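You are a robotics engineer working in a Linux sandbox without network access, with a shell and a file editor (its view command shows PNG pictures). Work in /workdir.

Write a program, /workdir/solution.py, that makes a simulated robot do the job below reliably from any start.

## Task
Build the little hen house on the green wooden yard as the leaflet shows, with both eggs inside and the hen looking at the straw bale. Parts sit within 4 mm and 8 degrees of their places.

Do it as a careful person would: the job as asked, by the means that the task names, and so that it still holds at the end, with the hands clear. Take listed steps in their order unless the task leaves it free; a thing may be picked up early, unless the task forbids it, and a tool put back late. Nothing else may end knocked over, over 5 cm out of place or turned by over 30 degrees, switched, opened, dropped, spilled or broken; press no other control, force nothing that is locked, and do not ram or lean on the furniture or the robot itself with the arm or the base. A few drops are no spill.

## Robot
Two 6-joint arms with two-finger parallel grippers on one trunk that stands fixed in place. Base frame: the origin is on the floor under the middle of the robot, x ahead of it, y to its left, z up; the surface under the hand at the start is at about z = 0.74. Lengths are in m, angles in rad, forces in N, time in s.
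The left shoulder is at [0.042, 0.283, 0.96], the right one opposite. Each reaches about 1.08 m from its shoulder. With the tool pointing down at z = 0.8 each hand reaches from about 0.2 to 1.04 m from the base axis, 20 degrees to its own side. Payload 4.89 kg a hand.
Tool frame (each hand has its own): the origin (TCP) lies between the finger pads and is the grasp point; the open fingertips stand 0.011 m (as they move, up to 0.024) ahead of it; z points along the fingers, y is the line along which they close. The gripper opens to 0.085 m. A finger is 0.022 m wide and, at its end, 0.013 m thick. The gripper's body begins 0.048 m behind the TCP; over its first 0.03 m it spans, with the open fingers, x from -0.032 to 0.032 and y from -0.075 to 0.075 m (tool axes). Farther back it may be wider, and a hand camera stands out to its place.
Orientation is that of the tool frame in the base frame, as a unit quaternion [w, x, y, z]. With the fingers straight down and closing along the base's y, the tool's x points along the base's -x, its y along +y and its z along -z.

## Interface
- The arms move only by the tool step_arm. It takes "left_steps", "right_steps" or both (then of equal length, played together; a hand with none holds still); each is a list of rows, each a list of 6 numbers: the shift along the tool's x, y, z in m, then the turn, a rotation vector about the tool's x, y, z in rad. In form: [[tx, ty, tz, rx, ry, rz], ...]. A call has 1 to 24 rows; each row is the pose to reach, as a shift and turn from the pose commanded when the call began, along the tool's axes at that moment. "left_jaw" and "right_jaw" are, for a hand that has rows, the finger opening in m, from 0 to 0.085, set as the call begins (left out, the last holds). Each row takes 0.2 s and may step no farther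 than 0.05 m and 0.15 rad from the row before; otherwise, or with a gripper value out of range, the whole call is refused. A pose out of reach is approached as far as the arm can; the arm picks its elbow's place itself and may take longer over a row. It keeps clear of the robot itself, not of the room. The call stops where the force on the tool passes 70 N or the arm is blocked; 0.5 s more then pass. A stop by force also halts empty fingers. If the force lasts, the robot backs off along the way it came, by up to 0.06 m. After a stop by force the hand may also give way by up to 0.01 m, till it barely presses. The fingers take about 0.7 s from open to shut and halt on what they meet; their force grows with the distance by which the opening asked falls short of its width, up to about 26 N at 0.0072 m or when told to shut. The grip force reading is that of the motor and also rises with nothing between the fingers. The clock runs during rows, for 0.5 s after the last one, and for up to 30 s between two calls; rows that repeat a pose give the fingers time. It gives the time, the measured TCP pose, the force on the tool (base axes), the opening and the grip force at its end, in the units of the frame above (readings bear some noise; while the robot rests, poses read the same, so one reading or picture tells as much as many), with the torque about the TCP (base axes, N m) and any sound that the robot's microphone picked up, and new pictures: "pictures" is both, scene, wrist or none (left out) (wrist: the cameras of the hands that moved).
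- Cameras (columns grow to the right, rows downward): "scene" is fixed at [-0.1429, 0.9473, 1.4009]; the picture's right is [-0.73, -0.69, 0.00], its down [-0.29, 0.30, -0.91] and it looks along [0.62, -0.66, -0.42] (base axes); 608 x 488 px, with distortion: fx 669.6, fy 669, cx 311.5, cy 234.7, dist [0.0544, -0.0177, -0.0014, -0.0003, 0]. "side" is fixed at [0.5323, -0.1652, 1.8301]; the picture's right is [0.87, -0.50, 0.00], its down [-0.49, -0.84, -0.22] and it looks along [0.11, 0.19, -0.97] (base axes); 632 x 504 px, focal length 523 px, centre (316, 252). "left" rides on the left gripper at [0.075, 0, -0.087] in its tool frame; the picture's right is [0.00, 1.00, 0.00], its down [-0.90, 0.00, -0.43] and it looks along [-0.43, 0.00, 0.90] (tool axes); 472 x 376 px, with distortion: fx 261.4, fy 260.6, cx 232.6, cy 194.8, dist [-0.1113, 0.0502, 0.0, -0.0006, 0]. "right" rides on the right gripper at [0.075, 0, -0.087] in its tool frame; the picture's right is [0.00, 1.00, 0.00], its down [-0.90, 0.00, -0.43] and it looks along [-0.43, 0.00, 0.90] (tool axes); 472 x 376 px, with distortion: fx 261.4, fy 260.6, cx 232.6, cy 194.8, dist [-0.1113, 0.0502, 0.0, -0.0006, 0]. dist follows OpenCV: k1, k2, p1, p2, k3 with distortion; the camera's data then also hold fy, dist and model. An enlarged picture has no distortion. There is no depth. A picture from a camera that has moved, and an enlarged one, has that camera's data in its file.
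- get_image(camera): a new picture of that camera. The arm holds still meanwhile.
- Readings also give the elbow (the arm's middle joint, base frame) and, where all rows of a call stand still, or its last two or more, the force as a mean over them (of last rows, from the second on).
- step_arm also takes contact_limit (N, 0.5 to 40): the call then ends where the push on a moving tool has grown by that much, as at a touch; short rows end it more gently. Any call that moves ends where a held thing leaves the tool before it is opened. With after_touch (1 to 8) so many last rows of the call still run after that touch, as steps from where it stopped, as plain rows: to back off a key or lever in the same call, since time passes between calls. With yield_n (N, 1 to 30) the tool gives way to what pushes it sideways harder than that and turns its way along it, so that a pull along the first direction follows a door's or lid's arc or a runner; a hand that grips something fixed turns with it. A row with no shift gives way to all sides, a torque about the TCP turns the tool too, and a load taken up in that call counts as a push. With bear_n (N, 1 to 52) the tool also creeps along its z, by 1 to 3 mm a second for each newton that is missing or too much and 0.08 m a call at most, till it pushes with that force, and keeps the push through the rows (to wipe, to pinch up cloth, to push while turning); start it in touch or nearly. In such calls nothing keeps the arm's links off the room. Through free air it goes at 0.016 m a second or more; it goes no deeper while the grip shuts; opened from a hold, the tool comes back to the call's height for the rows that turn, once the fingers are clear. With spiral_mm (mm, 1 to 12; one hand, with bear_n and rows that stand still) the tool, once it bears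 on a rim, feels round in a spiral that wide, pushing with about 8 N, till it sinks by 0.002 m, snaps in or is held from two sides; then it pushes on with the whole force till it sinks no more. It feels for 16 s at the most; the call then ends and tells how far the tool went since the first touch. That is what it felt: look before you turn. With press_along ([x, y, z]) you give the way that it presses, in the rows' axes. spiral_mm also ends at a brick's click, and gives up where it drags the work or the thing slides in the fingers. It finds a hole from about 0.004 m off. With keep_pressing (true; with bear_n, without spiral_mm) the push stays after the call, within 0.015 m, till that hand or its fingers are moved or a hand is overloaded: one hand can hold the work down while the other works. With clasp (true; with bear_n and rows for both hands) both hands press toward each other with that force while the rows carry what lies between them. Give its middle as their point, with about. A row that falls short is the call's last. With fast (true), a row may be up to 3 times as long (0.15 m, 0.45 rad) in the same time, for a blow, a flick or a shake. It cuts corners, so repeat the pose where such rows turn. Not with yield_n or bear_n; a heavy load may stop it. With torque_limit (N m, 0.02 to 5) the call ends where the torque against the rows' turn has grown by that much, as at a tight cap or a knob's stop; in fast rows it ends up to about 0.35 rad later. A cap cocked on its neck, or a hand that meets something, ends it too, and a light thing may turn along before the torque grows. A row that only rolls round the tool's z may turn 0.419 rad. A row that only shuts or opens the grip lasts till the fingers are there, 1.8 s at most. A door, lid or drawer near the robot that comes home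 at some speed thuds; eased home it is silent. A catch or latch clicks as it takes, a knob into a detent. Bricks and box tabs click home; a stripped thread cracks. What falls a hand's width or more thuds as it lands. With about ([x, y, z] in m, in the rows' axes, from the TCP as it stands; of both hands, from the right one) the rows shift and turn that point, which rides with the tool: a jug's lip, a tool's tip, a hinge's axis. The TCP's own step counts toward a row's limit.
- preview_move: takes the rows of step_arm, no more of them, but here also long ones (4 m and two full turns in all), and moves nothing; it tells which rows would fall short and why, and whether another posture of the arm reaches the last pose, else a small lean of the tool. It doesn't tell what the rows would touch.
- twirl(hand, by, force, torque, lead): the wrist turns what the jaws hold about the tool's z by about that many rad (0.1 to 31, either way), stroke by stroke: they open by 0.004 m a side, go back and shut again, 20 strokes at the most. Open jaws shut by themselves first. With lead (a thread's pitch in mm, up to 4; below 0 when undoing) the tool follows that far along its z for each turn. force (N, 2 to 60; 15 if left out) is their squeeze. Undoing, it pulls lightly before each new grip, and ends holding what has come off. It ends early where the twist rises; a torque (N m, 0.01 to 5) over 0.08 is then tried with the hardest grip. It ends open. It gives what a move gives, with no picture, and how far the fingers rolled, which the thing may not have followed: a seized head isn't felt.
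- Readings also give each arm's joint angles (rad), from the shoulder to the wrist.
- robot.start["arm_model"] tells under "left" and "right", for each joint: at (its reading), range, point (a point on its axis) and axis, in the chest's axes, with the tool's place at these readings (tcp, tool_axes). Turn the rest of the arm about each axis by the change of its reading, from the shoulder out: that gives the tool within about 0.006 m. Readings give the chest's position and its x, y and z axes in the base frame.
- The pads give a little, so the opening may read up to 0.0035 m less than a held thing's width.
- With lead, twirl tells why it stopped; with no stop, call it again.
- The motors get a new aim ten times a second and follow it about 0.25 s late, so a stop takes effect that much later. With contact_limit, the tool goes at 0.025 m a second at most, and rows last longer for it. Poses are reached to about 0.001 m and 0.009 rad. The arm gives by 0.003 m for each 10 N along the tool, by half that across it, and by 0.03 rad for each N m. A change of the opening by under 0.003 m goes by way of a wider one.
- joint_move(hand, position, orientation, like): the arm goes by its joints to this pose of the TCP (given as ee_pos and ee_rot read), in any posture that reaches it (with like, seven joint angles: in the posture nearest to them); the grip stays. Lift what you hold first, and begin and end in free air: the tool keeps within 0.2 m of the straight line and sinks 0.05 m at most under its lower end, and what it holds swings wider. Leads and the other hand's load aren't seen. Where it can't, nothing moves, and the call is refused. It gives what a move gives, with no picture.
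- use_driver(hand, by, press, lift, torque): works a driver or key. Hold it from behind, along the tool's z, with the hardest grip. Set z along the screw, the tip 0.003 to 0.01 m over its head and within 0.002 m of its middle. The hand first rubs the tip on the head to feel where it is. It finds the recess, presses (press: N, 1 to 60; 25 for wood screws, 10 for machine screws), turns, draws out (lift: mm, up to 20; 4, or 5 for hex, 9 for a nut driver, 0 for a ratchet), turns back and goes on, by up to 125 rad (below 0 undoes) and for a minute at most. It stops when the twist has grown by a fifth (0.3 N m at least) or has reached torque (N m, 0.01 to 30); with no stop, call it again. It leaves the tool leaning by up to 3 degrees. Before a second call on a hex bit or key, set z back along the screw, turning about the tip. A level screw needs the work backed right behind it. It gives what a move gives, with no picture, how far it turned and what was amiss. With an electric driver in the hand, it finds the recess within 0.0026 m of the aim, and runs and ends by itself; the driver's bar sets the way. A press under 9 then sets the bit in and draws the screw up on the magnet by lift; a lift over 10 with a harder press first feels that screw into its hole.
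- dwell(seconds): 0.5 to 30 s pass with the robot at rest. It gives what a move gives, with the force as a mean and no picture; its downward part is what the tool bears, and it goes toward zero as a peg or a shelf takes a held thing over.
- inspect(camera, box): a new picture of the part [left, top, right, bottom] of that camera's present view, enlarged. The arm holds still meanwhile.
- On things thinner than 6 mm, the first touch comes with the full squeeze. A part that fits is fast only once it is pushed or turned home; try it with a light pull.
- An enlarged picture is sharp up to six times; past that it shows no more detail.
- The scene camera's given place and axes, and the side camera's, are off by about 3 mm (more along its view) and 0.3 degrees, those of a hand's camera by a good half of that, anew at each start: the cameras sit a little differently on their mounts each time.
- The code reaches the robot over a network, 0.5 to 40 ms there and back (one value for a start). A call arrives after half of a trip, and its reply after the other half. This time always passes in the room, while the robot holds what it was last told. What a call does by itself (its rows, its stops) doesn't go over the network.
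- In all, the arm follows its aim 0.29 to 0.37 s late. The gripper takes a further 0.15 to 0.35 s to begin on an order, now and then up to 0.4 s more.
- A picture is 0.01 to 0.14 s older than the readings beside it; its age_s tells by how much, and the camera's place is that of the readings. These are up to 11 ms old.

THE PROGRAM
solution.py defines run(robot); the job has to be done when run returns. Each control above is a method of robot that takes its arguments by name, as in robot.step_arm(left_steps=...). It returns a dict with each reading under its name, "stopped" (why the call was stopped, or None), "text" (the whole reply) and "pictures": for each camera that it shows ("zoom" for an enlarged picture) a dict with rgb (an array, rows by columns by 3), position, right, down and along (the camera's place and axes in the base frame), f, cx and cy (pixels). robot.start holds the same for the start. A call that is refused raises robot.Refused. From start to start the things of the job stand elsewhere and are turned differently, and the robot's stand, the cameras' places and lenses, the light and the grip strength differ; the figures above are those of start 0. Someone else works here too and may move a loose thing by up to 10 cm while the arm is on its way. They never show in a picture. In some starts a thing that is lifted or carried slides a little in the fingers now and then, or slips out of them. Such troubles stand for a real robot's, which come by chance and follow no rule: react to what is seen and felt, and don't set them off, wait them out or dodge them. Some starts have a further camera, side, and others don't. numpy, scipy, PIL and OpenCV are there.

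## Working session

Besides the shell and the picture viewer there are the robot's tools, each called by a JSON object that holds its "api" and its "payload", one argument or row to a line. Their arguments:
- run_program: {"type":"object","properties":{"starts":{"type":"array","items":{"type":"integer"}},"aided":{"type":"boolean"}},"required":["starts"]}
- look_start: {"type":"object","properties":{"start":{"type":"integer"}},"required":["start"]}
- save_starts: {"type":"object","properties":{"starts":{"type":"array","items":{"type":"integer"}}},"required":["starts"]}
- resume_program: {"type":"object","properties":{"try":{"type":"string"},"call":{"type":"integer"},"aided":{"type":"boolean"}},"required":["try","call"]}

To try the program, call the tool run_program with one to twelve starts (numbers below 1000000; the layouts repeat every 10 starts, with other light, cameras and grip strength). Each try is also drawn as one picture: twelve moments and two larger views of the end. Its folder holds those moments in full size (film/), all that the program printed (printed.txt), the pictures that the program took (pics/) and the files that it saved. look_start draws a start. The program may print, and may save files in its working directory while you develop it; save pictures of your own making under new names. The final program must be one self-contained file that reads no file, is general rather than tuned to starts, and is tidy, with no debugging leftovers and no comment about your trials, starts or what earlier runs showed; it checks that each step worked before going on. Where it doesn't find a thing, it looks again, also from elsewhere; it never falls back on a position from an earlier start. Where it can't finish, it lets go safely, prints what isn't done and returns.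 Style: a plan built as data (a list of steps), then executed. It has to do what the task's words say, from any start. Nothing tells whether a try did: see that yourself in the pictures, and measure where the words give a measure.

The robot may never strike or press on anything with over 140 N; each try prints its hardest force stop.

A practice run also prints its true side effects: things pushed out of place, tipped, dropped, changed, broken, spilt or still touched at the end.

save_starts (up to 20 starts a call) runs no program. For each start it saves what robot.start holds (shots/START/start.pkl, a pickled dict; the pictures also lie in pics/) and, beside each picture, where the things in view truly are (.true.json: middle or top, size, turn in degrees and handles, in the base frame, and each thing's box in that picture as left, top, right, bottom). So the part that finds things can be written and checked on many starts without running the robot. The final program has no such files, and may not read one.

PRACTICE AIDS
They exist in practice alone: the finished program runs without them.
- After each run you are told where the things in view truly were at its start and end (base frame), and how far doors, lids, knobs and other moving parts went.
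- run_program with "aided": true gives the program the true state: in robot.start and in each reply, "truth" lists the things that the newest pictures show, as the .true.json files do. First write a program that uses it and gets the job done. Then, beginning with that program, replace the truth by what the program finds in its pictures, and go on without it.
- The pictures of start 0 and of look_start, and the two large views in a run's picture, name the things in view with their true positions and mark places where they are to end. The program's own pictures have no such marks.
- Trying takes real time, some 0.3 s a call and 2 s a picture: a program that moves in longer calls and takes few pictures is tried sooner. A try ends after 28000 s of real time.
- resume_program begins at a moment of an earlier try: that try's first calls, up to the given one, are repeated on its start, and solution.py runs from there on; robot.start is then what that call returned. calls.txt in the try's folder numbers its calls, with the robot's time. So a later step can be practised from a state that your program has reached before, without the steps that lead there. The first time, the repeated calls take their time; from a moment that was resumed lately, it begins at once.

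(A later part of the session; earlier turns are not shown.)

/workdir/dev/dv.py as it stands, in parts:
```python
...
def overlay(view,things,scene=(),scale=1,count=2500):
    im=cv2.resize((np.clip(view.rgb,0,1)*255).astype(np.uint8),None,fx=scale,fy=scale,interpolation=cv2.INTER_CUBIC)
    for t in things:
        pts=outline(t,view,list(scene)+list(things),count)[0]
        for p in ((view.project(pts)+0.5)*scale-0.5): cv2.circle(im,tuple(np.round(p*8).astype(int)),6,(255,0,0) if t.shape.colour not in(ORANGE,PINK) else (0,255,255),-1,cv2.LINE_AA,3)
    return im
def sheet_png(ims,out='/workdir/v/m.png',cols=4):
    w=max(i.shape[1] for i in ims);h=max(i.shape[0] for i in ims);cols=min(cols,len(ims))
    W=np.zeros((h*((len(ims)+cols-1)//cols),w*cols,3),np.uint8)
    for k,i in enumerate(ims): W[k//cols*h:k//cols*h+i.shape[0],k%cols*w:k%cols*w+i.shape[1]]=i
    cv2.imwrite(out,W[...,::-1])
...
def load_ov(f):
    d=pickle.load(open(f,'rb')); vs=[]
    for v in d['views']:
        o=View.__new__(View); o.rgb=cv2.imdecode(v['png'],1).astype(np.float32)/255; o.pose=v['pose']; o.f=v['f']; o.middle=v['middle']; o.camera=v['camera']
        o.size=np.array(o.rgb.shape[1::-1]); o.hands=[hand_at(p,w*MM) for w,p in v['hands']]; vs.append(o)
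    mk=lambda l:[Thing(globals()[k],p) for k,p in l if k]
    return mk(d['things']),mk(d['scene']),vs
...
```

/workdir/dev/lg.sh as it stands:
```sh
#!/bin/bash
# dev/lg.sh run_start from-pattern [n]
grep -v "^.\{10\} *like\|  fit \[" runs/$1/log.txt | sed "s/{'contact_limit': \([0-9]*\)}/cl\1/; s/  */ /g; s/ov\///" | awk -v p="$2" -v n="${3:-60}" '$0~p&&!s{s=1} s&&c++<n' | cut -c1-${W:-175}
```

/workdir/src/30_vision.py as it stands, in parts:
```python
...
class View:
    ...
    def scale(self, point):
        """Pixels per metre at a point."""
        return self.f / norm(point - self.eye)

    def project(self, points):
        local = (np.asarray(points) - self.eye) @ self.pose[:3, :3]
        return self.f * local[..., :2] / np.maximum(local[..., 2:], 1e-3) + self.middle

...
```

View /workdir/v/m.png

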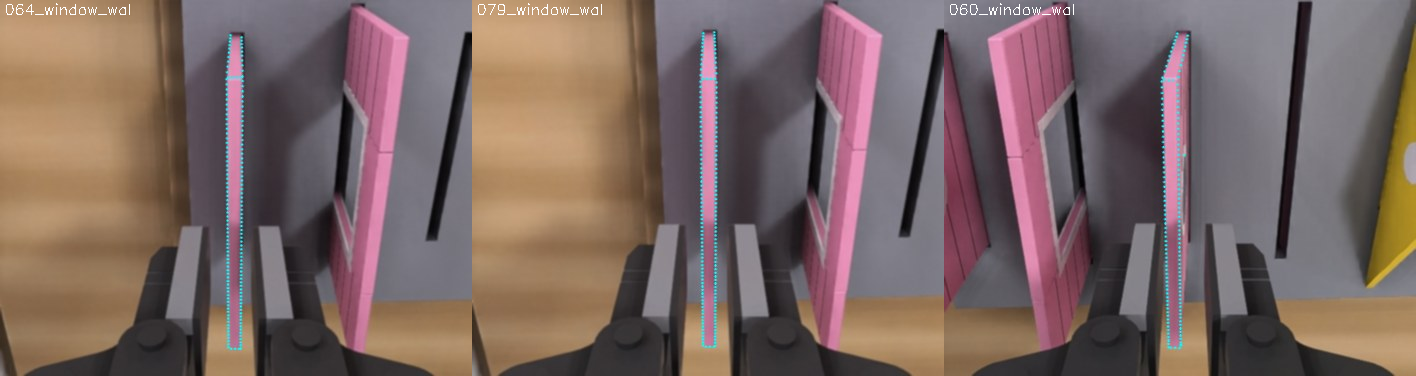

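```bash
cd /workdir; dev/lg.sh 013_start46 "======== straw bale" 100 | grep -v "measure \(post\|egg\|nest\|plain\|window\|door\|gable\|ceil\)"
```

```text
1467/ 263 build ======== straw bale call 694
1467/ 291 pick_up right cost 67(24) w 44 tip [-4. 0. 17.] lean 1>-32 cam 163
1507/ 292 measure straw bale share 0.74 w 86 moved [ 0.75 -0.31 -0.7 ] [ 0.17 -1.21 0.08] [-157.9 -229.9 2.4] tilt 177.9 yaw 163.4 102_straw_bale
1518/ 292 move r cl20 tip [-156.8 -229.9 30.7] tilt 178.2 yaw 163.5 F [0.1, 0.6, 0.1] w 44.1 
1518/ 292 pick_up -> width 44.1
1534/ 294 measure straw bale share 0.48 w 34 moved [-0.67 -0.35 0.82] [ 0.55 -1.07 0.5 ] [-104.4 63.2 48. ] tilt 179.0 yaw 179.8 103_straw_bale
1534/ 294 insert lean 1>151 cam -179
1538/ 294 move r cl3 tip [-104.7 65.3 32.9] tilt 179.8 yaw 179.6 F [0.3, 1.1, -0.1] w 44.1 
1548/ 295 move r cl3 tip [-105.5 66.1 27.4] tilt 179.8 yaw 179.6 F [0.1, -0.5, 0.3] w 44.1 CONTACT
1549/ 295 move r cl6 tip [-105.4 66.2 27.3] tilt 179.8 yaw 179.5 F [-0.9, -2.6, 3.1] w 44.1 
1550/ 295 move r cl6 tip [-105.3 66.2 27.3] tilt 179.8 yaw 179.6 F [-0.6, 0.4, 0.9] w 44.1 CONTACT
1551/ 295 move r cl12 tip [-105.7 66.2 27.3] tilt 179.7 yaw 179.6 F [2.7, -0.9, 2.3] w 44.1 
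1553/ 295 move r cl12 tip [-105. 66.1 27.3] tilt 179.9 yaw 179.5 F [-1.5, -0.5, 2.9] w 44.1 CONTACT
1555/ 295 insert -> False
1555/ 295 TROUBLE the straw bale didn't go in
1555/ 295 recover 
1558/ 295 move r cl15 tip [-105.3 66.6 74.1] tilt 179.8 yaw 179.6 F [0.1, -1.4, 0.3] w 44.1 
1558/ 295 follow_yard 
1586/ 312 review 
1605/ 325 measure roof share 0.63 w 701 moved [-0.51 0.49 1.34] [ 0.14 -0.25 -0.11] [ -0.6 0.5 140.5] tilt 0.4 yaw -0.2 120_roof
1605/ 325 find_lost 
1605/ 325 build ======== straw bale call 741
1620/ 327 measure straw bale share 0.47 w 30 moved [0.38 0.14 0.21] [ 0.07 0.41 -0.16] [-105.1 63.9 50.1] tilt 179.8 yaw -179.8 121_straw_bale
1620/ 328 insert lean 1>140 cam -180
1624/ 328 move r cl3 tip [-105.3 65.5 31.4] tilt 179.7 yaw -179.7 F [0.6, 0.1, 0.2] w 44.1 
1634/ 328 move r cl3 tip [-104.5 64.9 27.3] tilt 179.7 yaw -179.7 F [0.3, -0.8, 0.7] w 44.1 
1635/ 328 move r cl6 tip [-104.4 65. 27.2] tilt 179.6 yaw -179.7 F [-0.1, -0.2, 2.5] w 44.1 
1636/ 328 move r cl6 tip [-104.1 64.9 26.9] tilt 179.8 yaw -179.8 F [0.6, -0.2, 0.6] w 44.1 CONTACT
1637/ 328 move r cl12 tip [-103.9 65.1 26.2] tilt 179.7 yaw -179.8 F [1.6, -0.2, 1.1] w 44.1 
1639/ 328 move r cl12 tip [-103.5 65.2 20.8] tilt 179.9 yaw -179.8 F [2.9, 0.0, 0.7] w 44.1 
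1639/ 328 insert -> True
1643/ 328 measure straw bale share 0.68 w 110 moved [-2.06 -0.4 0.5 ] [-1.21 -0.77 0.03] [-105.8 65.1 21.3] tilt 178.7 yaw -179.8 123_straw_bale
1643/ 328 build ======== hen call 765
1643/ 368 pick_up right cost 102(24) w 14 tip [ 1. 0. 34.] lean 60>-90 cam 89
1691/ 369 measure hen share 0.53 w 50 moved [-0.55 -1.26 0.61] [1.07 0.08 2.31] [-117.1 -370.7 -20.2] tilt 1.2 yaw -87.8 124_hen
1702/ 369 move r cl20 tip [-116.7 -370.4 12.7] tilt 1.3 yaw -87.8 F [0.4, 0.2, 0.9] w 14.3 
1702/ 369 pick_up -> width 14.3
1720/ 371 measure hen share 0.47 w 62 moved [-0.78 -0.07 -0.35] [-0.43 -2.65 -0.4 ] [-102.9 -56.1 22.2] tilt 2.5 yaw 90.8 125_hen
1720/ 372 insert lean 57>90 cam -90
1724/ 372 move r cl3 tip [-105.6 -60.8 1.8] tilt 0.4 yaw 90.0 F [-0.7, -0.6, 0.3] w 14.3 
1735/ 372 move r cl3 tip [-105.5 -60.7 -0.2] tilt 0.4 yaw 90.0 F [0.5, 0.7, 0.1] w 14.3 CONTACT
1746/ 372 move r cl3 tip [-105.9 -59.6 -0.2] tilt 0.4 yaw 90.0 F [-0.1, -0.9, 0.7] w 14.3 CONTACT
1748/ 372 move r cl3 tip [-105.3 -58.9 0. ] tilt 0.4 yaw 90.0 F [1.3, 0.6, -0.4] w 14.3 CONTACT
1756/ 372 move r {'bear_n': 5, 'spiral_mm': 2} tip [-105.1 -56.6 -11.7] tilt 1.1 yaw 90.0 F [0.5, -0.1, 1.1] w 14.3 it sank and bears again, or is held from two sides; the com
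1756/ 372 move r cl6 tip [-105.1 -56.6 -11.7] tilt 1.1 yaw 90.0 F [0.6, 0.7, -0.4] w 14.3 
1758/ 372 move r cl6 tip [-105.1 -56.7 -11.8] tilt 1.1 yaw 90.0 F [-1.0, 0.0, 2.5] w 14.3 CONTACT
1759/ 372 move r cl12 tip [-105.1 -56.8 -11.8] tilt 1.1 yaw 90.0 F [0.1, 0.3, 0.9] w 14.3 
1760/ 372 move r cl12 tip [-104.8 -56.8 -11.9] tilt 1.5 yaw 90.1 F [-1.1, 0.1, 7.7] w 14.3 
1760/ 372 insert -> True
1765/ 372 measure hen share 0.44 w 56 moved [-0.58 -1.08 -0.51] [-1.38 -1.21 -0.8 ] [-104.7 -58.7 -12.4] tilt 1.1 yaw 89.3 127_hen
1765/ 372 build ======== weather vane call 815
1765/ 381 pick_up right cost 93(72) w 18 tip [ 0. -2. 0.] lean 5>-63 cam -139
1785/ 382 measure weather vane share 0.89 w 171 moved [-0.48 0.39 -0.08] [0.34 0.1 0.07] [ -72.8 -228.7 -17. ] tilt 104.6 yaw -68.0 128_weather_vane
1788/ 382 move r cl4 tool [ -73.5 -225.2 22.2] tilt 174.9 yaw -138.7 F [0.6, 0.4, -0.7] w 24.8 CONTACT
1793/ 382 TROUBLE the fingers missed the weather vane
1793/ 382 TROUBLE the fingers missed the weather vane
1793/ 382 recover 
1793/ 382 follow_yard 
1824/ 391 review 
1841/ 401 measure roof share 0.00 w -1148 moved [-0.18 -0.66 -0.13] [-0. 0.43 0.3 ] [ -0.7 -0.2 140.4] tilt 0.2 yaw 0.1 144_roof
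1841/ 401 measure straw bale share 0.73 w 234 moved [ 0.55 -0.44 -0.65] [0.59 0.34 0.82] [-105. 64.2 -9.2] tilt 0.6 yaw 1.0 145_straw_bale
1841/ 401 measure hen share 0.45 w 130 moved [ 1.23 -0.98 -0.89] [-1.16 -0.14 -0.44] [-103.4 -60.4 -13.3] tilt 1.6 yaw 88.9 146_hen
1841/ 401 find_lost 
1877/ 409 find roof
1877/ 414 rated [('roof', -245, 0.0), ('roof', -291, 0.01), ('roof', -351, 0.0), ('roof', -362, 0.0), ('roof', -380, 0.0)] [25. -5.5 6.9] tilt 129.5 yaw -62.4 147_r_roof
1877/ 415 rated [('roof', -520, 0.0)] [ -0.3 -0.3 141.8] tilt 1.4 yaw -0.1 148_r_roof
1877/ 415 find -> False
1912/ 423 find nest
1912/ 432 rated [('nest', 0, 0.0), ('nest', 0, 0.0), ('nest', -8, 0.05), ('nest', -14, 0.02), ('nest', -24, 0.11)] [10.7 63.4 -6.4] tilt 156.8 yaw 114.1 149_r_nest
1912/ 433 rated [('nest', -18, 0.19)] [ 1.3 -0.3 -6.3] tilt 1.8 yaw 0.3 150_r_nest
1945/ 443 rated [('nest', 50, 0.44), ('nest', 38, 0.42), ('nest', 7, 0.36), ('nest', -34, 0.31)] [ 0.6 0. 13.8] tilt 179.3 yaw 0.3 151_r_nest
1945/ 447 rated [('nest', 5, 0.35), ('nest', -4, 0.32), ('nest', -113, 0.04), ('nest', -134, 0.02), ('nest', -134, 0.05)] [ 0.7 -0.2 -6.3] tilt 0.6 yaw 0.3 152_r_nest
```

```bash
cd /workdir; dev/lg.sh 013_start50 "======== front left post" 34 | grep -v "measure \(egg\|nest\|plain\|window\|door\|gable\|ceil\)"; dev/lg.sh 013_start50 "======== straw bale" 230 | grep -v "measure \(post\|egg\|nest\|plain\|window\|door\|gable\|ceil\)" | W=150 cut -c1-150
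```

```text
 650/ 153 build ======== front left post call 259
 650/ 153 pick_up left cost 63(21) w 18 tip [ 0. 0. 54.] lean 0>60 cam 180
 658/ 154 measure post share 0.75 w 143 moved [-0.53 -0.15 -0.67] [-0.18 0.43 0.22] [-40.6 176.7 -22.3] tilt 0.4 yaw 0.1 045_post
 669/ 154 move l cl20 tip [-40.5 176.9 14.9] tilt 0.2 yaw 0.3 F [-0.1, 0.1, 0.2] w 17.9 
 669/ 154 pick_up -> width 17.9
 679/ 156 measure post share 0.82 w 349 moved [-0.65 -0.4 -0.71] [-0.04 -0.17 0.02] [-48.6 61.3 19.7] tilt 0.2 yaw -0.3 046_post
 679/ 156 insert lean 0>-171 cam -180
 683/ 156 move l cl3 tip [-49.9 60.3 4.1] tilt 0.1 yaw 0.1 F [0.1, 0.5, 0.0] w 17.9 
 685/ 156 insert -> False
 685/ 156 TROUBLE the front left post didn't go in
 685/ 156 recover 
 686/ 156 follow_yard 
 704/ 161 review 
 727/ 166 measure post share 0.74 w 790 moved [ 0.31 -0.06 -0.57] [ 0. 0.43 -0.6 ] [ 49.9 60. -17.6] tilt 0.1 yaw -1.0 052_post
 727/ 167 measure post share 0.72 w 636 moved [ 0.11 -0.03 0.43] [0.06 0.14 0.09] [ 50.1 -60. -17.5] tilt 0.1 yaw 0.4 053_post
 727/ 167 find_lost 
 727/ 167 build ======== front left post call 291
 734/ 168 measure post share 0.82 w 347 moved [-0.14 -0.05 0.16] [ 0.01 0.01 -0.12] [-49.8 61.1 20.2] tilt 0.1 yaw 0.2 054_post
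 734/ 169 insert lean 0>-175 cam -180
 738/ 169 move l cl3 tip [-48.9 60.6 2.4] tilt 0.2 yaw 0.1 F [-0.4, -0.1, 0.6] w 17.9 
 749/ 169 move l cl3 tip [-50. 60. -4.1] tilt 0.1 yaw 0.1 F [0.1, -1.0, 0.0] w 17.9 
 750/ 169 move l cl6 tip [-50. 60. -12.7] tilt 0.1 yaw 0.1 F [0.3, -0.6, -0.3] w 17.9 
 751/ 169 move l cl6 tip [-50.1 59.9 -17.6] tilt 0.1 yaw 0.1 F [-0.3, 0.2, 1.8] w 17.9 
 751/ 169 insert -> True
 756/ 169 measure post share 0.71 w 343 moved [ 0.41 0.17 -0.09] [-0.18 -0.08 0.44] [-49.6 59.9 -17.7] tilt 0.1 yaw 0.6 056_post
 756/ 169 build ======== front right post call 313
 756/ 170 pick_up left cost 63(21) w 18 tip [ 0. 0. 54.] lean 0>128 cam -180
 764/ 170 measure post share 0.78 w 150 moved [-0.42 -0.07 -0.56] [-0.21 0.09 -0.01] [-115.1 177. -22. ] tilt 0.2 yaw 0.2 057_post
 776/ 170 move l cl20 tip [-115.9 176.9 15.5] tilt 0.5 yaw 0.3 F [0.2, -0.6, 0.1] w 18.0 
 776/ 170 pick_up -> width 18.0
 786/ 172 measure post share 0.74 w 320 moved [-0.46 -0.38 -0.77] [-0.23 -0.21 0.03] [-49.4 -59. 20.8] tilt 0.6 yaw -0.3 058_post
1242/ 220 build ======== straw bale call 564
1242/ 251 pick_up right cost 73(31) w 44 tip [-4. 0. 22.] lean 1>-48 cam -155
1283/ 252 measure straw bale share 0.62 w 54 moved [ 0.13 -0.34 0.51] [ 0.43 -0.19 -0.05] [-144.6 -237.1 3.7] tilt 178.8 yaw -155.4 093_straw_bale
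1294/ 252 move r cl20 tip [-144.2 -237.3 31.5] tilt 178.8 yaw -155.1 F [0.0, 0.0, -1.0] w 44.0 
1294/ 252 pick_up -> width 44.0
1310/ 255 measure straw bale share 0.48 w 45 moved [-0.35 -0.06 0.28] [-0.31 -4.11 0.38] [-106.3 63.7 48.9] tilt 176.0 yaw 179.9 094_straw_bale
1333/ 258 measure straw bale share 0.53 w 49 moved [ 0.93 0.41 -0.68] [-0.18 3.48 -0.54] [-105.2 63.7 49.9] tilt 176.4 yaw 0.5 096_straw_bale
1356/ 261 measure straw bale share 0.49 w 46 moved [-0.51 -0.39 0.12] [ 0.34 -3.55 0.64] [-104.9 63.8 49.7] tilt 176.4 yaw 179.9 098_straw_bale
1379/ 264 measure straw bale share 0.47 w 33 moved [ 0.85 0.57 -0.72] [-0.47 3.38 -0.47] [-104.7 63.3 51.2] tilt 177.0 yaw 0.6 100_straw_bale
1402/ 267 measure straw bale share 0.49 w 50 moved [-0.77 -0.32 0.24] [-0.67 -3.82 -0.21] [-105.7 64. 49.8] tilt 176.5 yaw -179.4 102_straw_bale
1425/ 271 measure straw bale share 0.50 w 42 moved [ 0.85 0.54 -0.91] [0.27 3.66 0.18] [-105.6 64.2 52.5] tilt 176.4 yaw -0.1 104_straw_bale
1448/ 274 measure straw bale share 0.49 w 47 moved [-0.58 -0.56 0.03] [ 0.12 -5.35 0.11] [-105.8 62.8 49.8] tilt 174.9 yaw -179.8 106_straw_bale
1448/ 274 put_aside 
1465/ 275 move r cl3 tip [-112.1 261.3 3.8] tilt 174.8 yaw -179.8 F [-0.7, -0.7, 0.6] w 44.0 CONTACT
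1469/ 275 TROUBLE the straw bale won't go in
1469/ 275 recover 
1469/ 275 follow_yard 
1504/ 282 review 
1522/ 294 measure roof share 0.54 w 692 moved [ 0.05 0.28 -0.31] [ 0.12 -0.11 -0.02] [ 0.2 -0.1 139.7] tilt 0.2 yaw 0.1 123_roof
1522/ 294 find_lost 
1561/ 298 find straw bale
1561/ 300 rated [('stra', 147, 0.5)] [-110.3 260.8 -26.6] tilt 1.1 yaw -179.0 124_r_straw_bale
1561/ 301 rated [('stra', 145, 0.5)] [-110.8 260.9 3.2] tilt 178.8 yaw -178.9 125_r_straw_bale
1587/ 305 rated [('stra', 97, 0.5)] [-110.7 260.8 3.3] tilt 178.9 yaw 0.4 126_r_straw_bale
1587/ 306 rated [('stra', 97, 0.5), ('stra', 94, 0.5)] [-110.7 260.8 3.4] tilt 178.6 yaw -179.5 127_r_straw_bale
1587/ 306 find -> True
1587/ 306 build ======== straw bale call 669
1587/ 316 pick_up left cost 64(21) w 44 tip [ 0. 0. 14.] lean 1>2 cam -179
1608/ 316 measure straw bale share 0.70 w 63 moved [-0.27 0.2 -0.21] [0.19 0.19 0.25] [-111. 260.9 3.2] tilt 178.8 yaw -179.3 128_straw_bale
1620/ 316 move l cl20 tip [-111.3 259.8 30.3] tilt 178.8 yaw -179.7 F [0.3, -0.4, -0.7] w 44.0 
1620/ 316 pick_up -> width 44.0
1622/ 317 move l {} tip [-109.8 258.5 215.4] tilt 178.3 yaw -179.7 F [-0.4, 0.8, -0.1] w 0.1 the held thing left the tool; the commanded pose is now t
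1622/ 317 TEXT ['heard: thud', 'stopped in row 10 (left hand): the held thing left the tool; the commanded pose is now the measured one']
1622/ 317 TROUBLE the left arm was stopped on its way
1622/ 317 recover 
1624/ 317 follow_yard 
1650/ 325 review 
1666/ 335 measure roof share 0.60 w 845 moved [ 0.05 -0.35 0.16] [ 0.02 -0.04 0.09] [ 0.2 -0.4 139.8] tilt 0.2 yaw 0.2 144_roof
1666/ 335 find_lost 
1704/ 340 find straw bale
1704/ 342 rated [('stra', 183, 0.53)] [-111. 260.3 -26.6] tilt 1.4 yaw 1.2 145_r_straw_bale
1704/ 342 rated [('stra', 187, 0.54), ('stra', -38, 0.0)] [-111.7 260.5 3.1] tilt 178.9 yaw -178.8 146_r_straw_bale
1732/ 346 rated [('stra', 94, 0.5)] [-111.6 260.4 3.3] tilt 178.5 yaw -179.5 147_r_straw_bale
1732/ 347 rated [('stra', 94, 0.5), ('stra', 80, 0.48)] [-110.8 260.4 -26.5] tilt 1.6 yaw 0.5 148_r_straw_bale
1732/ 347 find -> True
1732/ 347 build ======== straw bale call 713
1732/ 356 pick_up left cost 65(21) w 44 tip [ 0. 0. 14.] lean 2>0 cam -179
1752/ 357 measure straw bale share 0.69 w 63 moved [-0.23 0.23 -0.08] [0. 0.81 0.12] [-111.2 260.6 -26.6] tilt 0.8 yaw 0.6 149_straw_bale
1763/ 357 move l cl20 tip [-111. 260.2 1.6] tilt 0.9 yaw 0.3 F [-0.2, 0.1, 0.0] w 44.2 
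1763/ 357 pick_up -> width 44.2
1775/ 359 measure straw bale share 0.51 w 61 moved [-1.08 -0.32 -0.06] [-0.67 -0.68 -0.61] [-104.2 66.1 20.2] tilt 1.1 yaw 0.6 150_straw_bale
1775/ 360 insert lean 1>-136 cam 180
1779/ 360 move l cl3 tip [-104.9 64.8 2. ] tilt 0.3 yaw 0.1 F [0.0, -0.1, 0.2] w 44.2 
1790/ 360 move l cl3 tip [-104.5 65.4 -2.8] tilt 0.4 yaw 0.1 F [-0.2, 0.5, 1.2] w 44.2 
1791/ 360 move l cl6 tip [-104.1 65.1 -4.4] tilt 0.4 yaw 0.1 F [1.9, 0.3, 0.2] w 44.2 
1792/ 360 move l cl6 tip [-104. 65.1 -8.5] tilt 0.5 yaw 0.1 F [-0.8, 0.6, 2.4] w 44.2 
1792/ 360 insert -> True
1796/ 360 measure straw bale share 0.67 w 105 moved [-1.26 0.17 -0.29] [ 0.24 -0.51 -0.28] [-105.1 65.3 -8.8] tilt 1.0 yaw -0.2 152_straw_bale
1796/ 360 build ======== hen call 744
1796/ 394 pick_up right cost 102(24) w 14 tip [ 1. 0. 34.] lean 60>-90 cam 89
1841/ 395 measure hen share 0.49 w 39 moved [-0.2 -0.18 0.28] [ 0.57 -0.75 0.69] [-117.5 -369.6 -20.4] tilt 1.3 yaw -89.7 153_hen
1849/ 395 move r cl20 tip [-117.6 -369.6 14.2] tilt 1.1 yaw -89.5 F [-0.5, -0.1, 0.1] w 14.1 
1849/ 395 pick_up -> width 14.1
1869/ 397 measure hen share 0.43 w 43 moved [1.61 0.21 3.4 ] [-0.64 3.58 -0.97] [-107.6 -59. 17. ] tilt 3.7 yaw 91.1 154_hen
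1875/ 400 measure hen share 0.49 w 75 moved [ 1.56 -0.12 0.89] [-0.53 0.23 0.32] [-107.2 -59.4 18.1] tilt 0.7 yaw 90.5 156_hen
1875/ 400 insert lean 64>90 cam -89
1879/ 400 move r cl3 tip [-105.8 -60.3 2.3] tilt 0.4 yaw 89.6 F [0.8, -0.1, -0.8] w 14.1 
1890/ 400 move r cl3 tip [-105. -59.3 -3.7] tilt 0.2 yaw 89.9 F [-0.9, 0.2, -0.5] w 14.1 
1891/ 400 move r cl6 tip [-105.4 -59.4 -9.8] tilt 0.2 yaw 89.9 F [-0.4, 1.1, 0.5] w 14.1 
1892/ 400 move r cl6 tip [-105.4 -59.5 -9.8] tilt 0.2 yaw 89.9 F [-0.2, 0.8, 1.8] w 14.1 CONTACT
1893/ 400 move r cl12 tip [-105.4 -59.5 -9.8] tilt 0.2 yaw 89.9 F [0.5, 1.3, 1.0] w 14.1 
1895/ 400 move r cl12 tip [-105.3 -59.5 -9.9] tilt 0.3 yaw 90.0 F [0.4, 0.8, 1.8] w 14.1 CONTACT
1897/ 400 insert -> False
1897/ 400 TROUBLE the hen didn't go in
1897/ 400 recover 
1898/ 400 follow_yard 
1922/ 407 review 
1942/ 418 measure roof share 0.00 w -1216 moved [-0.29 0.18 0.38] [-1.84 0.81 -0.1 ] [ 0.2 0.3 140.2] tilt 1.8 yaw 0.1 173_roof
1942/ 418 measure straw bale share 0.64 w 182 moved [-0.11 -0.37 0.14] [-0.26 0.11 -0.56] [-105.2 64.9 -8.6] tilt 0.8 yaw -0.7 174_straw_bale
1942/ 418 find_lost 
1974/ 425 find roof
1974/ 428 rated [('roof', -346, 0.0), ('roof', -359, 0.0)] [ 30.1 -31.2 85.1] tilt 57.8 yaw 112.6 175_r_roof
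1974/ 429 rated [('roof', -603, 0.0)] [ 0.4 1.3 138.7] tilt 2.3 yaw -0.1 176_r_roof
1974/ 429 find -> False
1974/ 429 survey 
2006/ 431 find roof
2006/ 435 rated [('roof', 0, 0.0), ('roof', 0, 0.0), ('roof', -64, 0.1), ('roof', -105, 0.13), ('roof', -116, 0.26)] [372.4 172.4 57.4] tilt 17.9 yaw 
2025/ 438 rated [('roof', -6, 0.1), ('roof', -117, 0.07), ('roof', -221, 0.05)] [349.5 170.8 43.5] tilt 21.1 yaw -11.0 178_r_roof
2025/ 439 rated [('roof', 0, 0.0), ('roof', -94, 0.21), ('roof', -174, 0.21)] [372.4 172.4 57.4] tilt 17.9 yaw -39.1 179_r_roof
2040/ 443 rated [('roof', -164, 0.08), ('roof', -192, 0.15), ('roof', -196, 0.13), ('roof', -260, 0.03), ('roof', -333, 0.02)] [378.8 -17.4 57.7] tilt
2040/ 444 rated [('roof', 0, 0.0), ('roof', -131, 0.09), ('roof', -148, 0.11), ('roof', -331, 0.06), ('roof', -408, 0.02)] [377.1 1.8 56.7] tilt 9.6 y
2040/ 444 find -> False
2040/ 444 survey -> [('LEAFLET', '[254.1 90. -28. ] tilt 0.0 yaw 7.5'), ('POST_RACK', '[ -2.1 176.8 -24.7] tilt 0.0 yaw -0.0'), ('WALL_RACK', '[ 82.3 
2040/ 444 build ======== roof call 829
2040/ 444 put_aside 
2057/ 445 move r cl3 tip [ -90.2 -201. -16. ] tilt 0.1 yaw 89.9 F [-0.2, 0.1, 0.4] w 14.1 CONTACT
2061/ 445 TROUBLE the roof has to go in first
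2061/ 445 recover 
2061/ 445 follow_yard 
2086/ 453 review 
2105/ 463 measure straw bale share 0.64 w 184 moved [ 0.09 0.07 -0.05] [-0.31 -0.18 0.03] [-105.1 64.9 -8.7] tilt 0.9 yaw -0.7 197_straw_bale
2105/ 463 find_lost 
2144/ 468 find hen
2144/ 473 rated [('hen', 340, 0.59), ('hen', -175, 0.01), ('hen', -217, 0.01), ('hen', -231, 0.02), ('hen', -274, 0.02)] [ -89.4 -197.7 -18.1] tilt 65
2144/ 473 rated [('hen', -474, 0.04)] [ -96.7 -200.3 -17.1] tilt 2.1 yaw 88.0 199_r_hen
2169/ 480 rated [('hen', 168, 0.49), ('hen', -4, 0.09), ('hen', -47, 0.03), ('hen', -150, 0.05), ('hen', -171, 0.1)] [ -89.2 -197.9 -16.9] tilt 65.5 y
2169/ 481 rated [('hen', 170, 0.49)] [ -89.3 -197.9 -16.9] tilt 65.4 yaw 88.2 201_r_hen
2169/ 481 find -> True
2169/ 481 survey 
2225/ 483 find roof
2225/ 494 rated [('roof', 1723, 0.61), ('roof', 0, 0.0), ('roof', -75, 0.15), ('roof', -241, 0.22), ('roof', -267, 0.12)] [ 39.7 -241.4 15. ] tilt 135
2252/ 501 rated [('roof', 970, 0.59), ('roof', -781, 0.13), ('roof', -837, 0.03), ('roof', -920, 0.09), ('roof', -970, 0.03)] [ 39.8 -241.3 13.9] tilt
2252/ 502 rated [('roof', 926, 0.58), ('roof', -1016, 0.05), ('roof', -1118, 0.03), ('roof', -1396, 0.01)] [ 39.7 -241.1 14.1] tilt 135.6 yaw -175.9 2
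2252/ 502 find -> True
2252/ 502 survey -> [('LEAFLET', '[254. 90.1 -27.9] tilt 0.0 yaw 7.5'), ('POST_RACK', '[ -2.1 176.8 -24.7] tilt 0.0 yaw -0.0'), ('WALL_RACK', '[ 82.3 
2252/ 502 build ======== roof call 900
2252/ 512 pick_up right cost 52(26) w 4 tip [ 0. 50. -32.] lean 12>-86 cam -176
2272/ 512 measure roof share 0.66 w 373 moved [-0.29 -0.07 0.28] [0.13 0.12 0.07] [ 39.4 -241.3 14.2] tilt 135.6 yaw -175.8 205_roof
2280/ 512 move r cl20 tip [ 39.7 -241.4 47.5] tilt 135.7 yaw -176.1 F [0.3, 0.7, -1.3] w 4.2 
2280/ 512 pick_up -> width 4.2
2280/ 512 hand_over 
2292/ 515 measure roof share 0.65 w 601 moved [ 0.2 -0.99 -2.39] [ 0.64 0.12 -0.06] [-99.6 -3.2 250.2] tilt 59.8 yaw -161.7 206_roof
2298/ 516 measure roof share 0.66 w 594 moved [ 0.22 -0.09 0.33] [0.12 0.23 0.12] [-99.2 -3.4 250.3] tilt 59.8 yaw -161.7 208_roof
2328/ 518 measure roof share 0.55 w 377 moved [-0.04 -0.13 0.18] [-0.23 0.46 -0.07] [ 0.6 2.9 172.3] tilt 1.0 yaw -179.8 209_roof
2328/ 519 insert lean 1>-22 cam -180
2333/ 520 move l cl3 tip [ 0.4 1.3 156.7] tilt 0.3 yaw -179.8 F [-0.2, 0.5, -1.6] w 15.8 
2343/ 520 move l cl3 tip [ 0.5 1.5 150.9] tilt 0.3 yaw -179.8 F [-0.3, 0.2, 0.3] w 15.8 
2344/ 520 move l cl6 tip [ 0.7 1.4 143.4] tilt 0.3 yaw -179.8 F [0.0, 0.4, -0.5] w 15.8 
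2346/ 520 move l cl6 tip [ -0.1 1.4 140. ] tilt 0.2 yaw -179.8 F [0.5, -0.4, 1.6] w 15.8 
2346/ 520 insert -> True
2350/ 520 measure roof share 0.59 w 556 moved [-0.19 -0.31 -0.33] [ 0.17 -0.12 0.04] [ -0.3 1.1 139.6] tilt 0.1 yaw -179.8 211_roof
2350/ 520 build ======== hen call 942
2350/ 525 pick_up right cost 89(24) w 14 tip [ 1. 0. 34.] lean 6>-76 cam -89
2365/ 526 measure hen share 0.53 w 55 moved [ 0.95 -0.48 -0.09] [ 0.71 0.77 -0.77] [ -88.9 -198.2 -17.4] tilt 64.7 yaw 89.1 212_hen
2376/ 526 move r cl20 tip [ -89.5 -198.4 16.3] tilt 64.7 yaw 89.3 F [0.7, 0.3, 0.1] w 13.7 
2376/ 526 pick_up -> width 13.7
2390/ 528 measure hen share 0.44 w 47 moved [-0.63 0.2 1.34] [-0.65 -0.12 -0.26] [-104.9 -58.4 20.1] tilt 0.4 yaw 90.6 213_hen
2390/ 529 insert lean 60>90 cam -90
2394/ 529 move r cl3 tip [-105.4 -60.5 2.3] tilt 0.2 yaw 90.2 F [-0.9, -1.1, -0.2] w 13.7 
2405/ 529 move r cl3 tip [-104.1 -60.5 -1.2] tilt 0.2 yaw 90.2 F [0.3, -0.1, -0.2] w 13.7 CONTACT
2417/ 529 move r cl3 tip [-105. -59.1 -2.3] tilt 0.0 yaw 90.1 F [0.3, 1.5, 1.6] w 13.7 
2418/ 529 move r cl6 tip [-105.2 -59.1 -4.7] tilt 0.2 yaw 90.1 F [0.0, 0.9, -0.7] w 13.7 CONTACT
2420/ 529 move r cl6 tip [-104.9 -59.3 -11.8] tilt 0.2 yaw 90.1 F [-0.1, -0.7, -0.2] w 13.7 
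2421/ 529 move r cl12 tip [-104.9 -59.3 -11.7] tilt 0.2 yaw 90.1 F [0.7, 0.6, -0.6] w 13.7 
2422/ 529 move r cl12 tip [-105.2 -59.2 -13.1] tilt 0.5 yaw 90.3 F [-0.9, 0.3, 8.5] w 13.7 
2422/ 529 insert -> True
2427/ 529 measure hen share 0.43 w 47 moved [-0.11 -0.33 0.39] [-0.85 -1.43 -0.45] [-104.4 -60.1 -12.7] tilt 1.4 yaw 89.8 215_hen
2427/ 529 build ======== weather vane call 986
2427/ 571 pick_up right cost 76(55) w 27 tip [ 3. -2. -4.] lean 0>140 cam 90
2472/ 572 measure weather vane share 0.46 w 39 moved [-0.05 0.6 -0.16] [-0.23 -0.02 -0.01] [-136.2 -145.3 -16.9] tilt 105.5 yaw -77.0 216_weather_vane
2481/ 572 move r cl20 tip [-136. -145.5 14.9] tilt 105.7 yaw -76.8 F [0.0, 0.3, 1.4] w 27.5 
2481/ 572 pick_up -> width 27.5
2481/ 572 put_aside 
2490/ 572 move r cl3 tip [-104.8 -199.1 -16.9] tilt 105.7 yaw -76.8 F [-0.3, 0.2, 1.0] w 27.5 CONTACT
2494/ 572 TROUBLE the weather vane was hemmed in
2494/ 572 recover 
2494/ 572 follow_yard 
2523/ 578 review 
2536/ 587 measure straw bale share 0.67 w 207 moved [ 0.3 -0.21 0.31] [-0.5 -0.68 0.63] [-104.6 64.6 -8.4] tilt 1.6 yaw -0.0 232_straw_bale
2536/ 588 measure roof share 0.57 w 788 moved [-1.6 -0.05 0.44] [ 0.12 0.1 -0.75] [ -1.9 1. 140.1] tilt 0.1 yaw -0.5 233_roof
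```

```bash
cd /workdir; cat > /tmp/a.py <<'E'
exec(open('/workdir/dev/dv.py').read())
ims=[]
for f in ['013_start50/ov/094_straw_bale','013_start50/ov/096_straw_bale','013_start50/ov/152_straw_bale','013_start50/ov/126_r_straw_bale']:
    th,sc,vs=load_ov('runs/'+f+'.pkl')
    for v in vs[:2]:
        s=3; im=overlay(v,th,sc,scale=s,count=200); c=(v.project(th[0].centre)*s).astype(int); r=int(th[0].shape.radius*v.scale(th[0].centre)*s*1.1)
        im=cv2.getRectSubPix(im,(2*r,2*r),tuple(map(float,c))); ims.append(cv2.resize(im,(440,440),interpolation=cv2.INTER_AREA))
sheet_png(ims)
E
python3 /tmp/a.py
```

```text
(no output)
```

View /workdir/v/m.png

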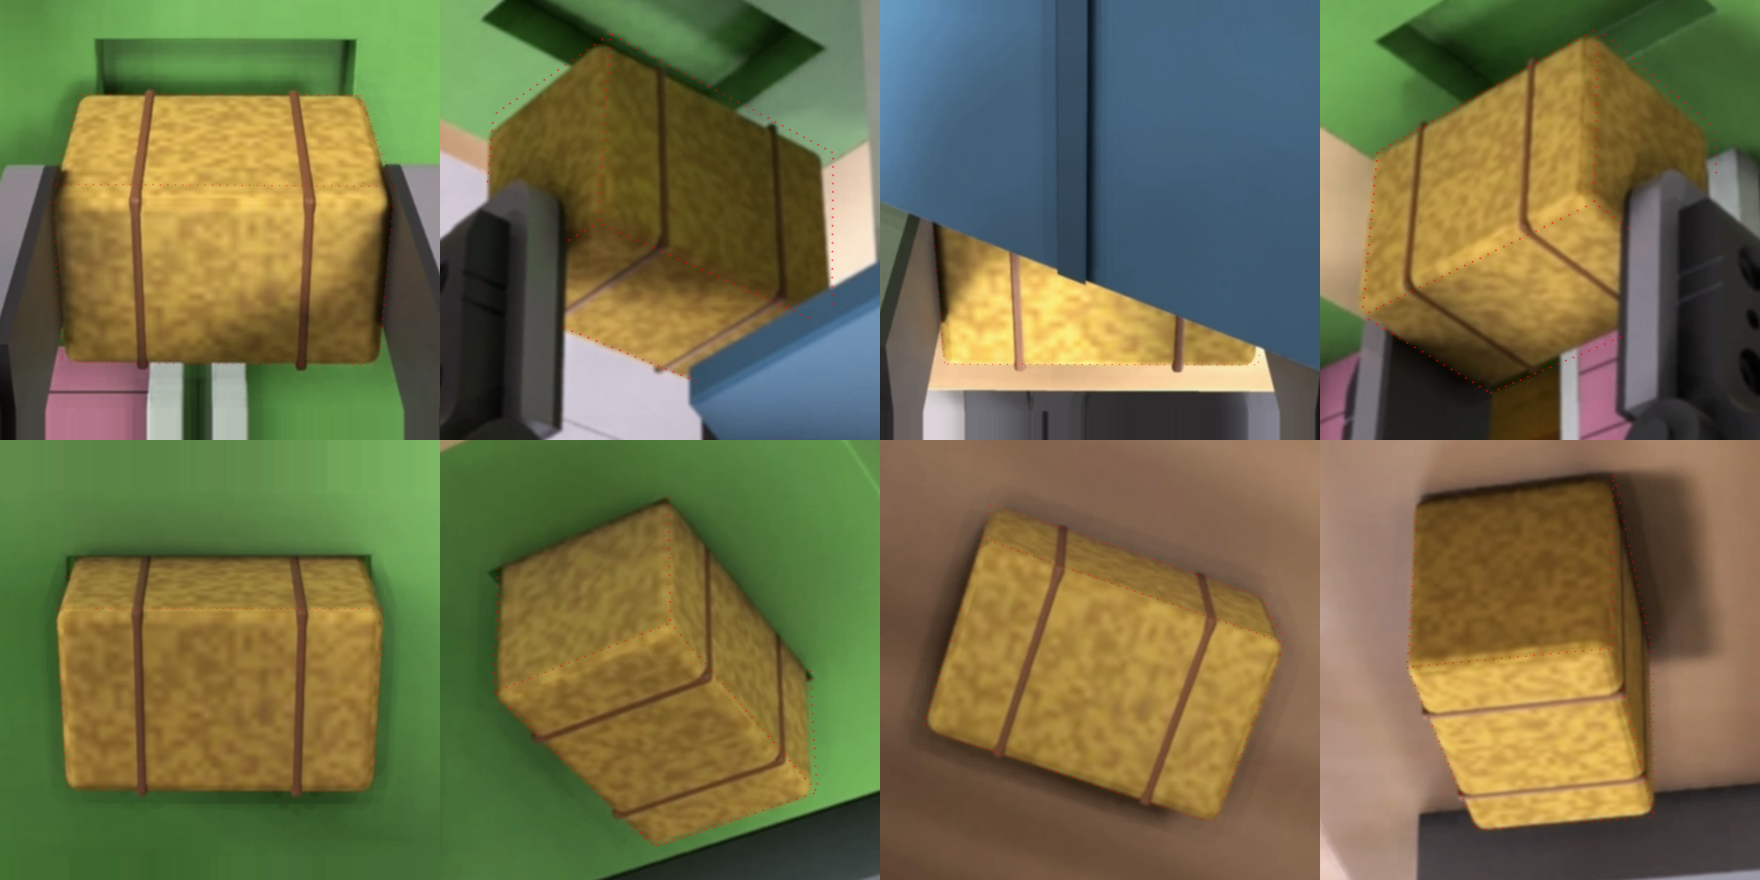

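```bash
cd /workdir; ls runs/013_start*/ov/*hen.pkl | tr '\n' ' ' | sed 's/runs.013_start//g'; cat > /tmp/a.py <<'E'
exec(open('/workdir/dev/dv.py').read())
ims=[]
for f,n in [('013_start46/ov/125_hen',2),('013_start50/ov/213_hen',2),('013_start50/ov/201_r_hen',3),('013_start46/ov/127_hen',1)]:
    th,sc,vs=load_ov('runs/'+f+'.pkl')
    for v in vs[:n]:
        s=3; im=overlay(v,th,sc,scale=s,count=300); c=(v.project(th[0].centre)*s).astype(int); r=int(th[0].shape.radius*v.scale(th[0].centre)*s*0.95)
        im=cv2.getRectSubPix(im,(2*r,2*r),tuple(map(float,c))); ims.append(cv2.resize(im,(480,480),interpolation=cv2.INTER_AREA))
sheet_png(ims)
E
python3 /tmp/a.py
```

```text
41/ov/151_hen.pkl 41/ov/152_hen.pkl 41/ov/154_hen.pkl 46/ov/124_hen.pkl 46/ov/125_hen.pkl 46/ov/127_hen.pkl 46/ov/146_hen.pkl 46/ov/178_hen.pkl 46/ov/226_hen.pkl 46/ov/254_hen.pkl 46/ov/282_hen.pkl 46/ov/309_hen.pkl 46/ov/327_hen.pkl 46/ov/354_hen.pkl 46/ov/381_hen.pkl 46/ov/403_hen.pkl 46/ov/429_hen.pkl 46/ov/447_hen.pkl 48/ov/172_hen.pkl 48/ov/173_hen.pkl 48/ov/175_hen.pkl 48/ov/194_hen.pkl 48/ov/216_hen.pkl 48/ov/256_hen.pkl 48/ov/282_hen.pkl 48/ov/306_hen.pkl 48/ov/330_hen.pkl 48/ov/356_hen.pkl 48/ov/384_hen.pkl 48/ov/409_hen.pkl 50/ov/153_hen.pkl 50/ov/154_hen.pkl 50/ov/156_hen.pkl 50/ov/198_r_hen.pkl 50/ov/199_r_hen.pkl 50/ov/200_r_hen.pkl 50/ov/201_r_hen.pkl 50/ov/212_hen.pkl 50/ov/213_hen.pkl 50/ov/215_hen.pkl 50/ov/234_hen.pkl 50/ov/262_hen.pkl 
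```

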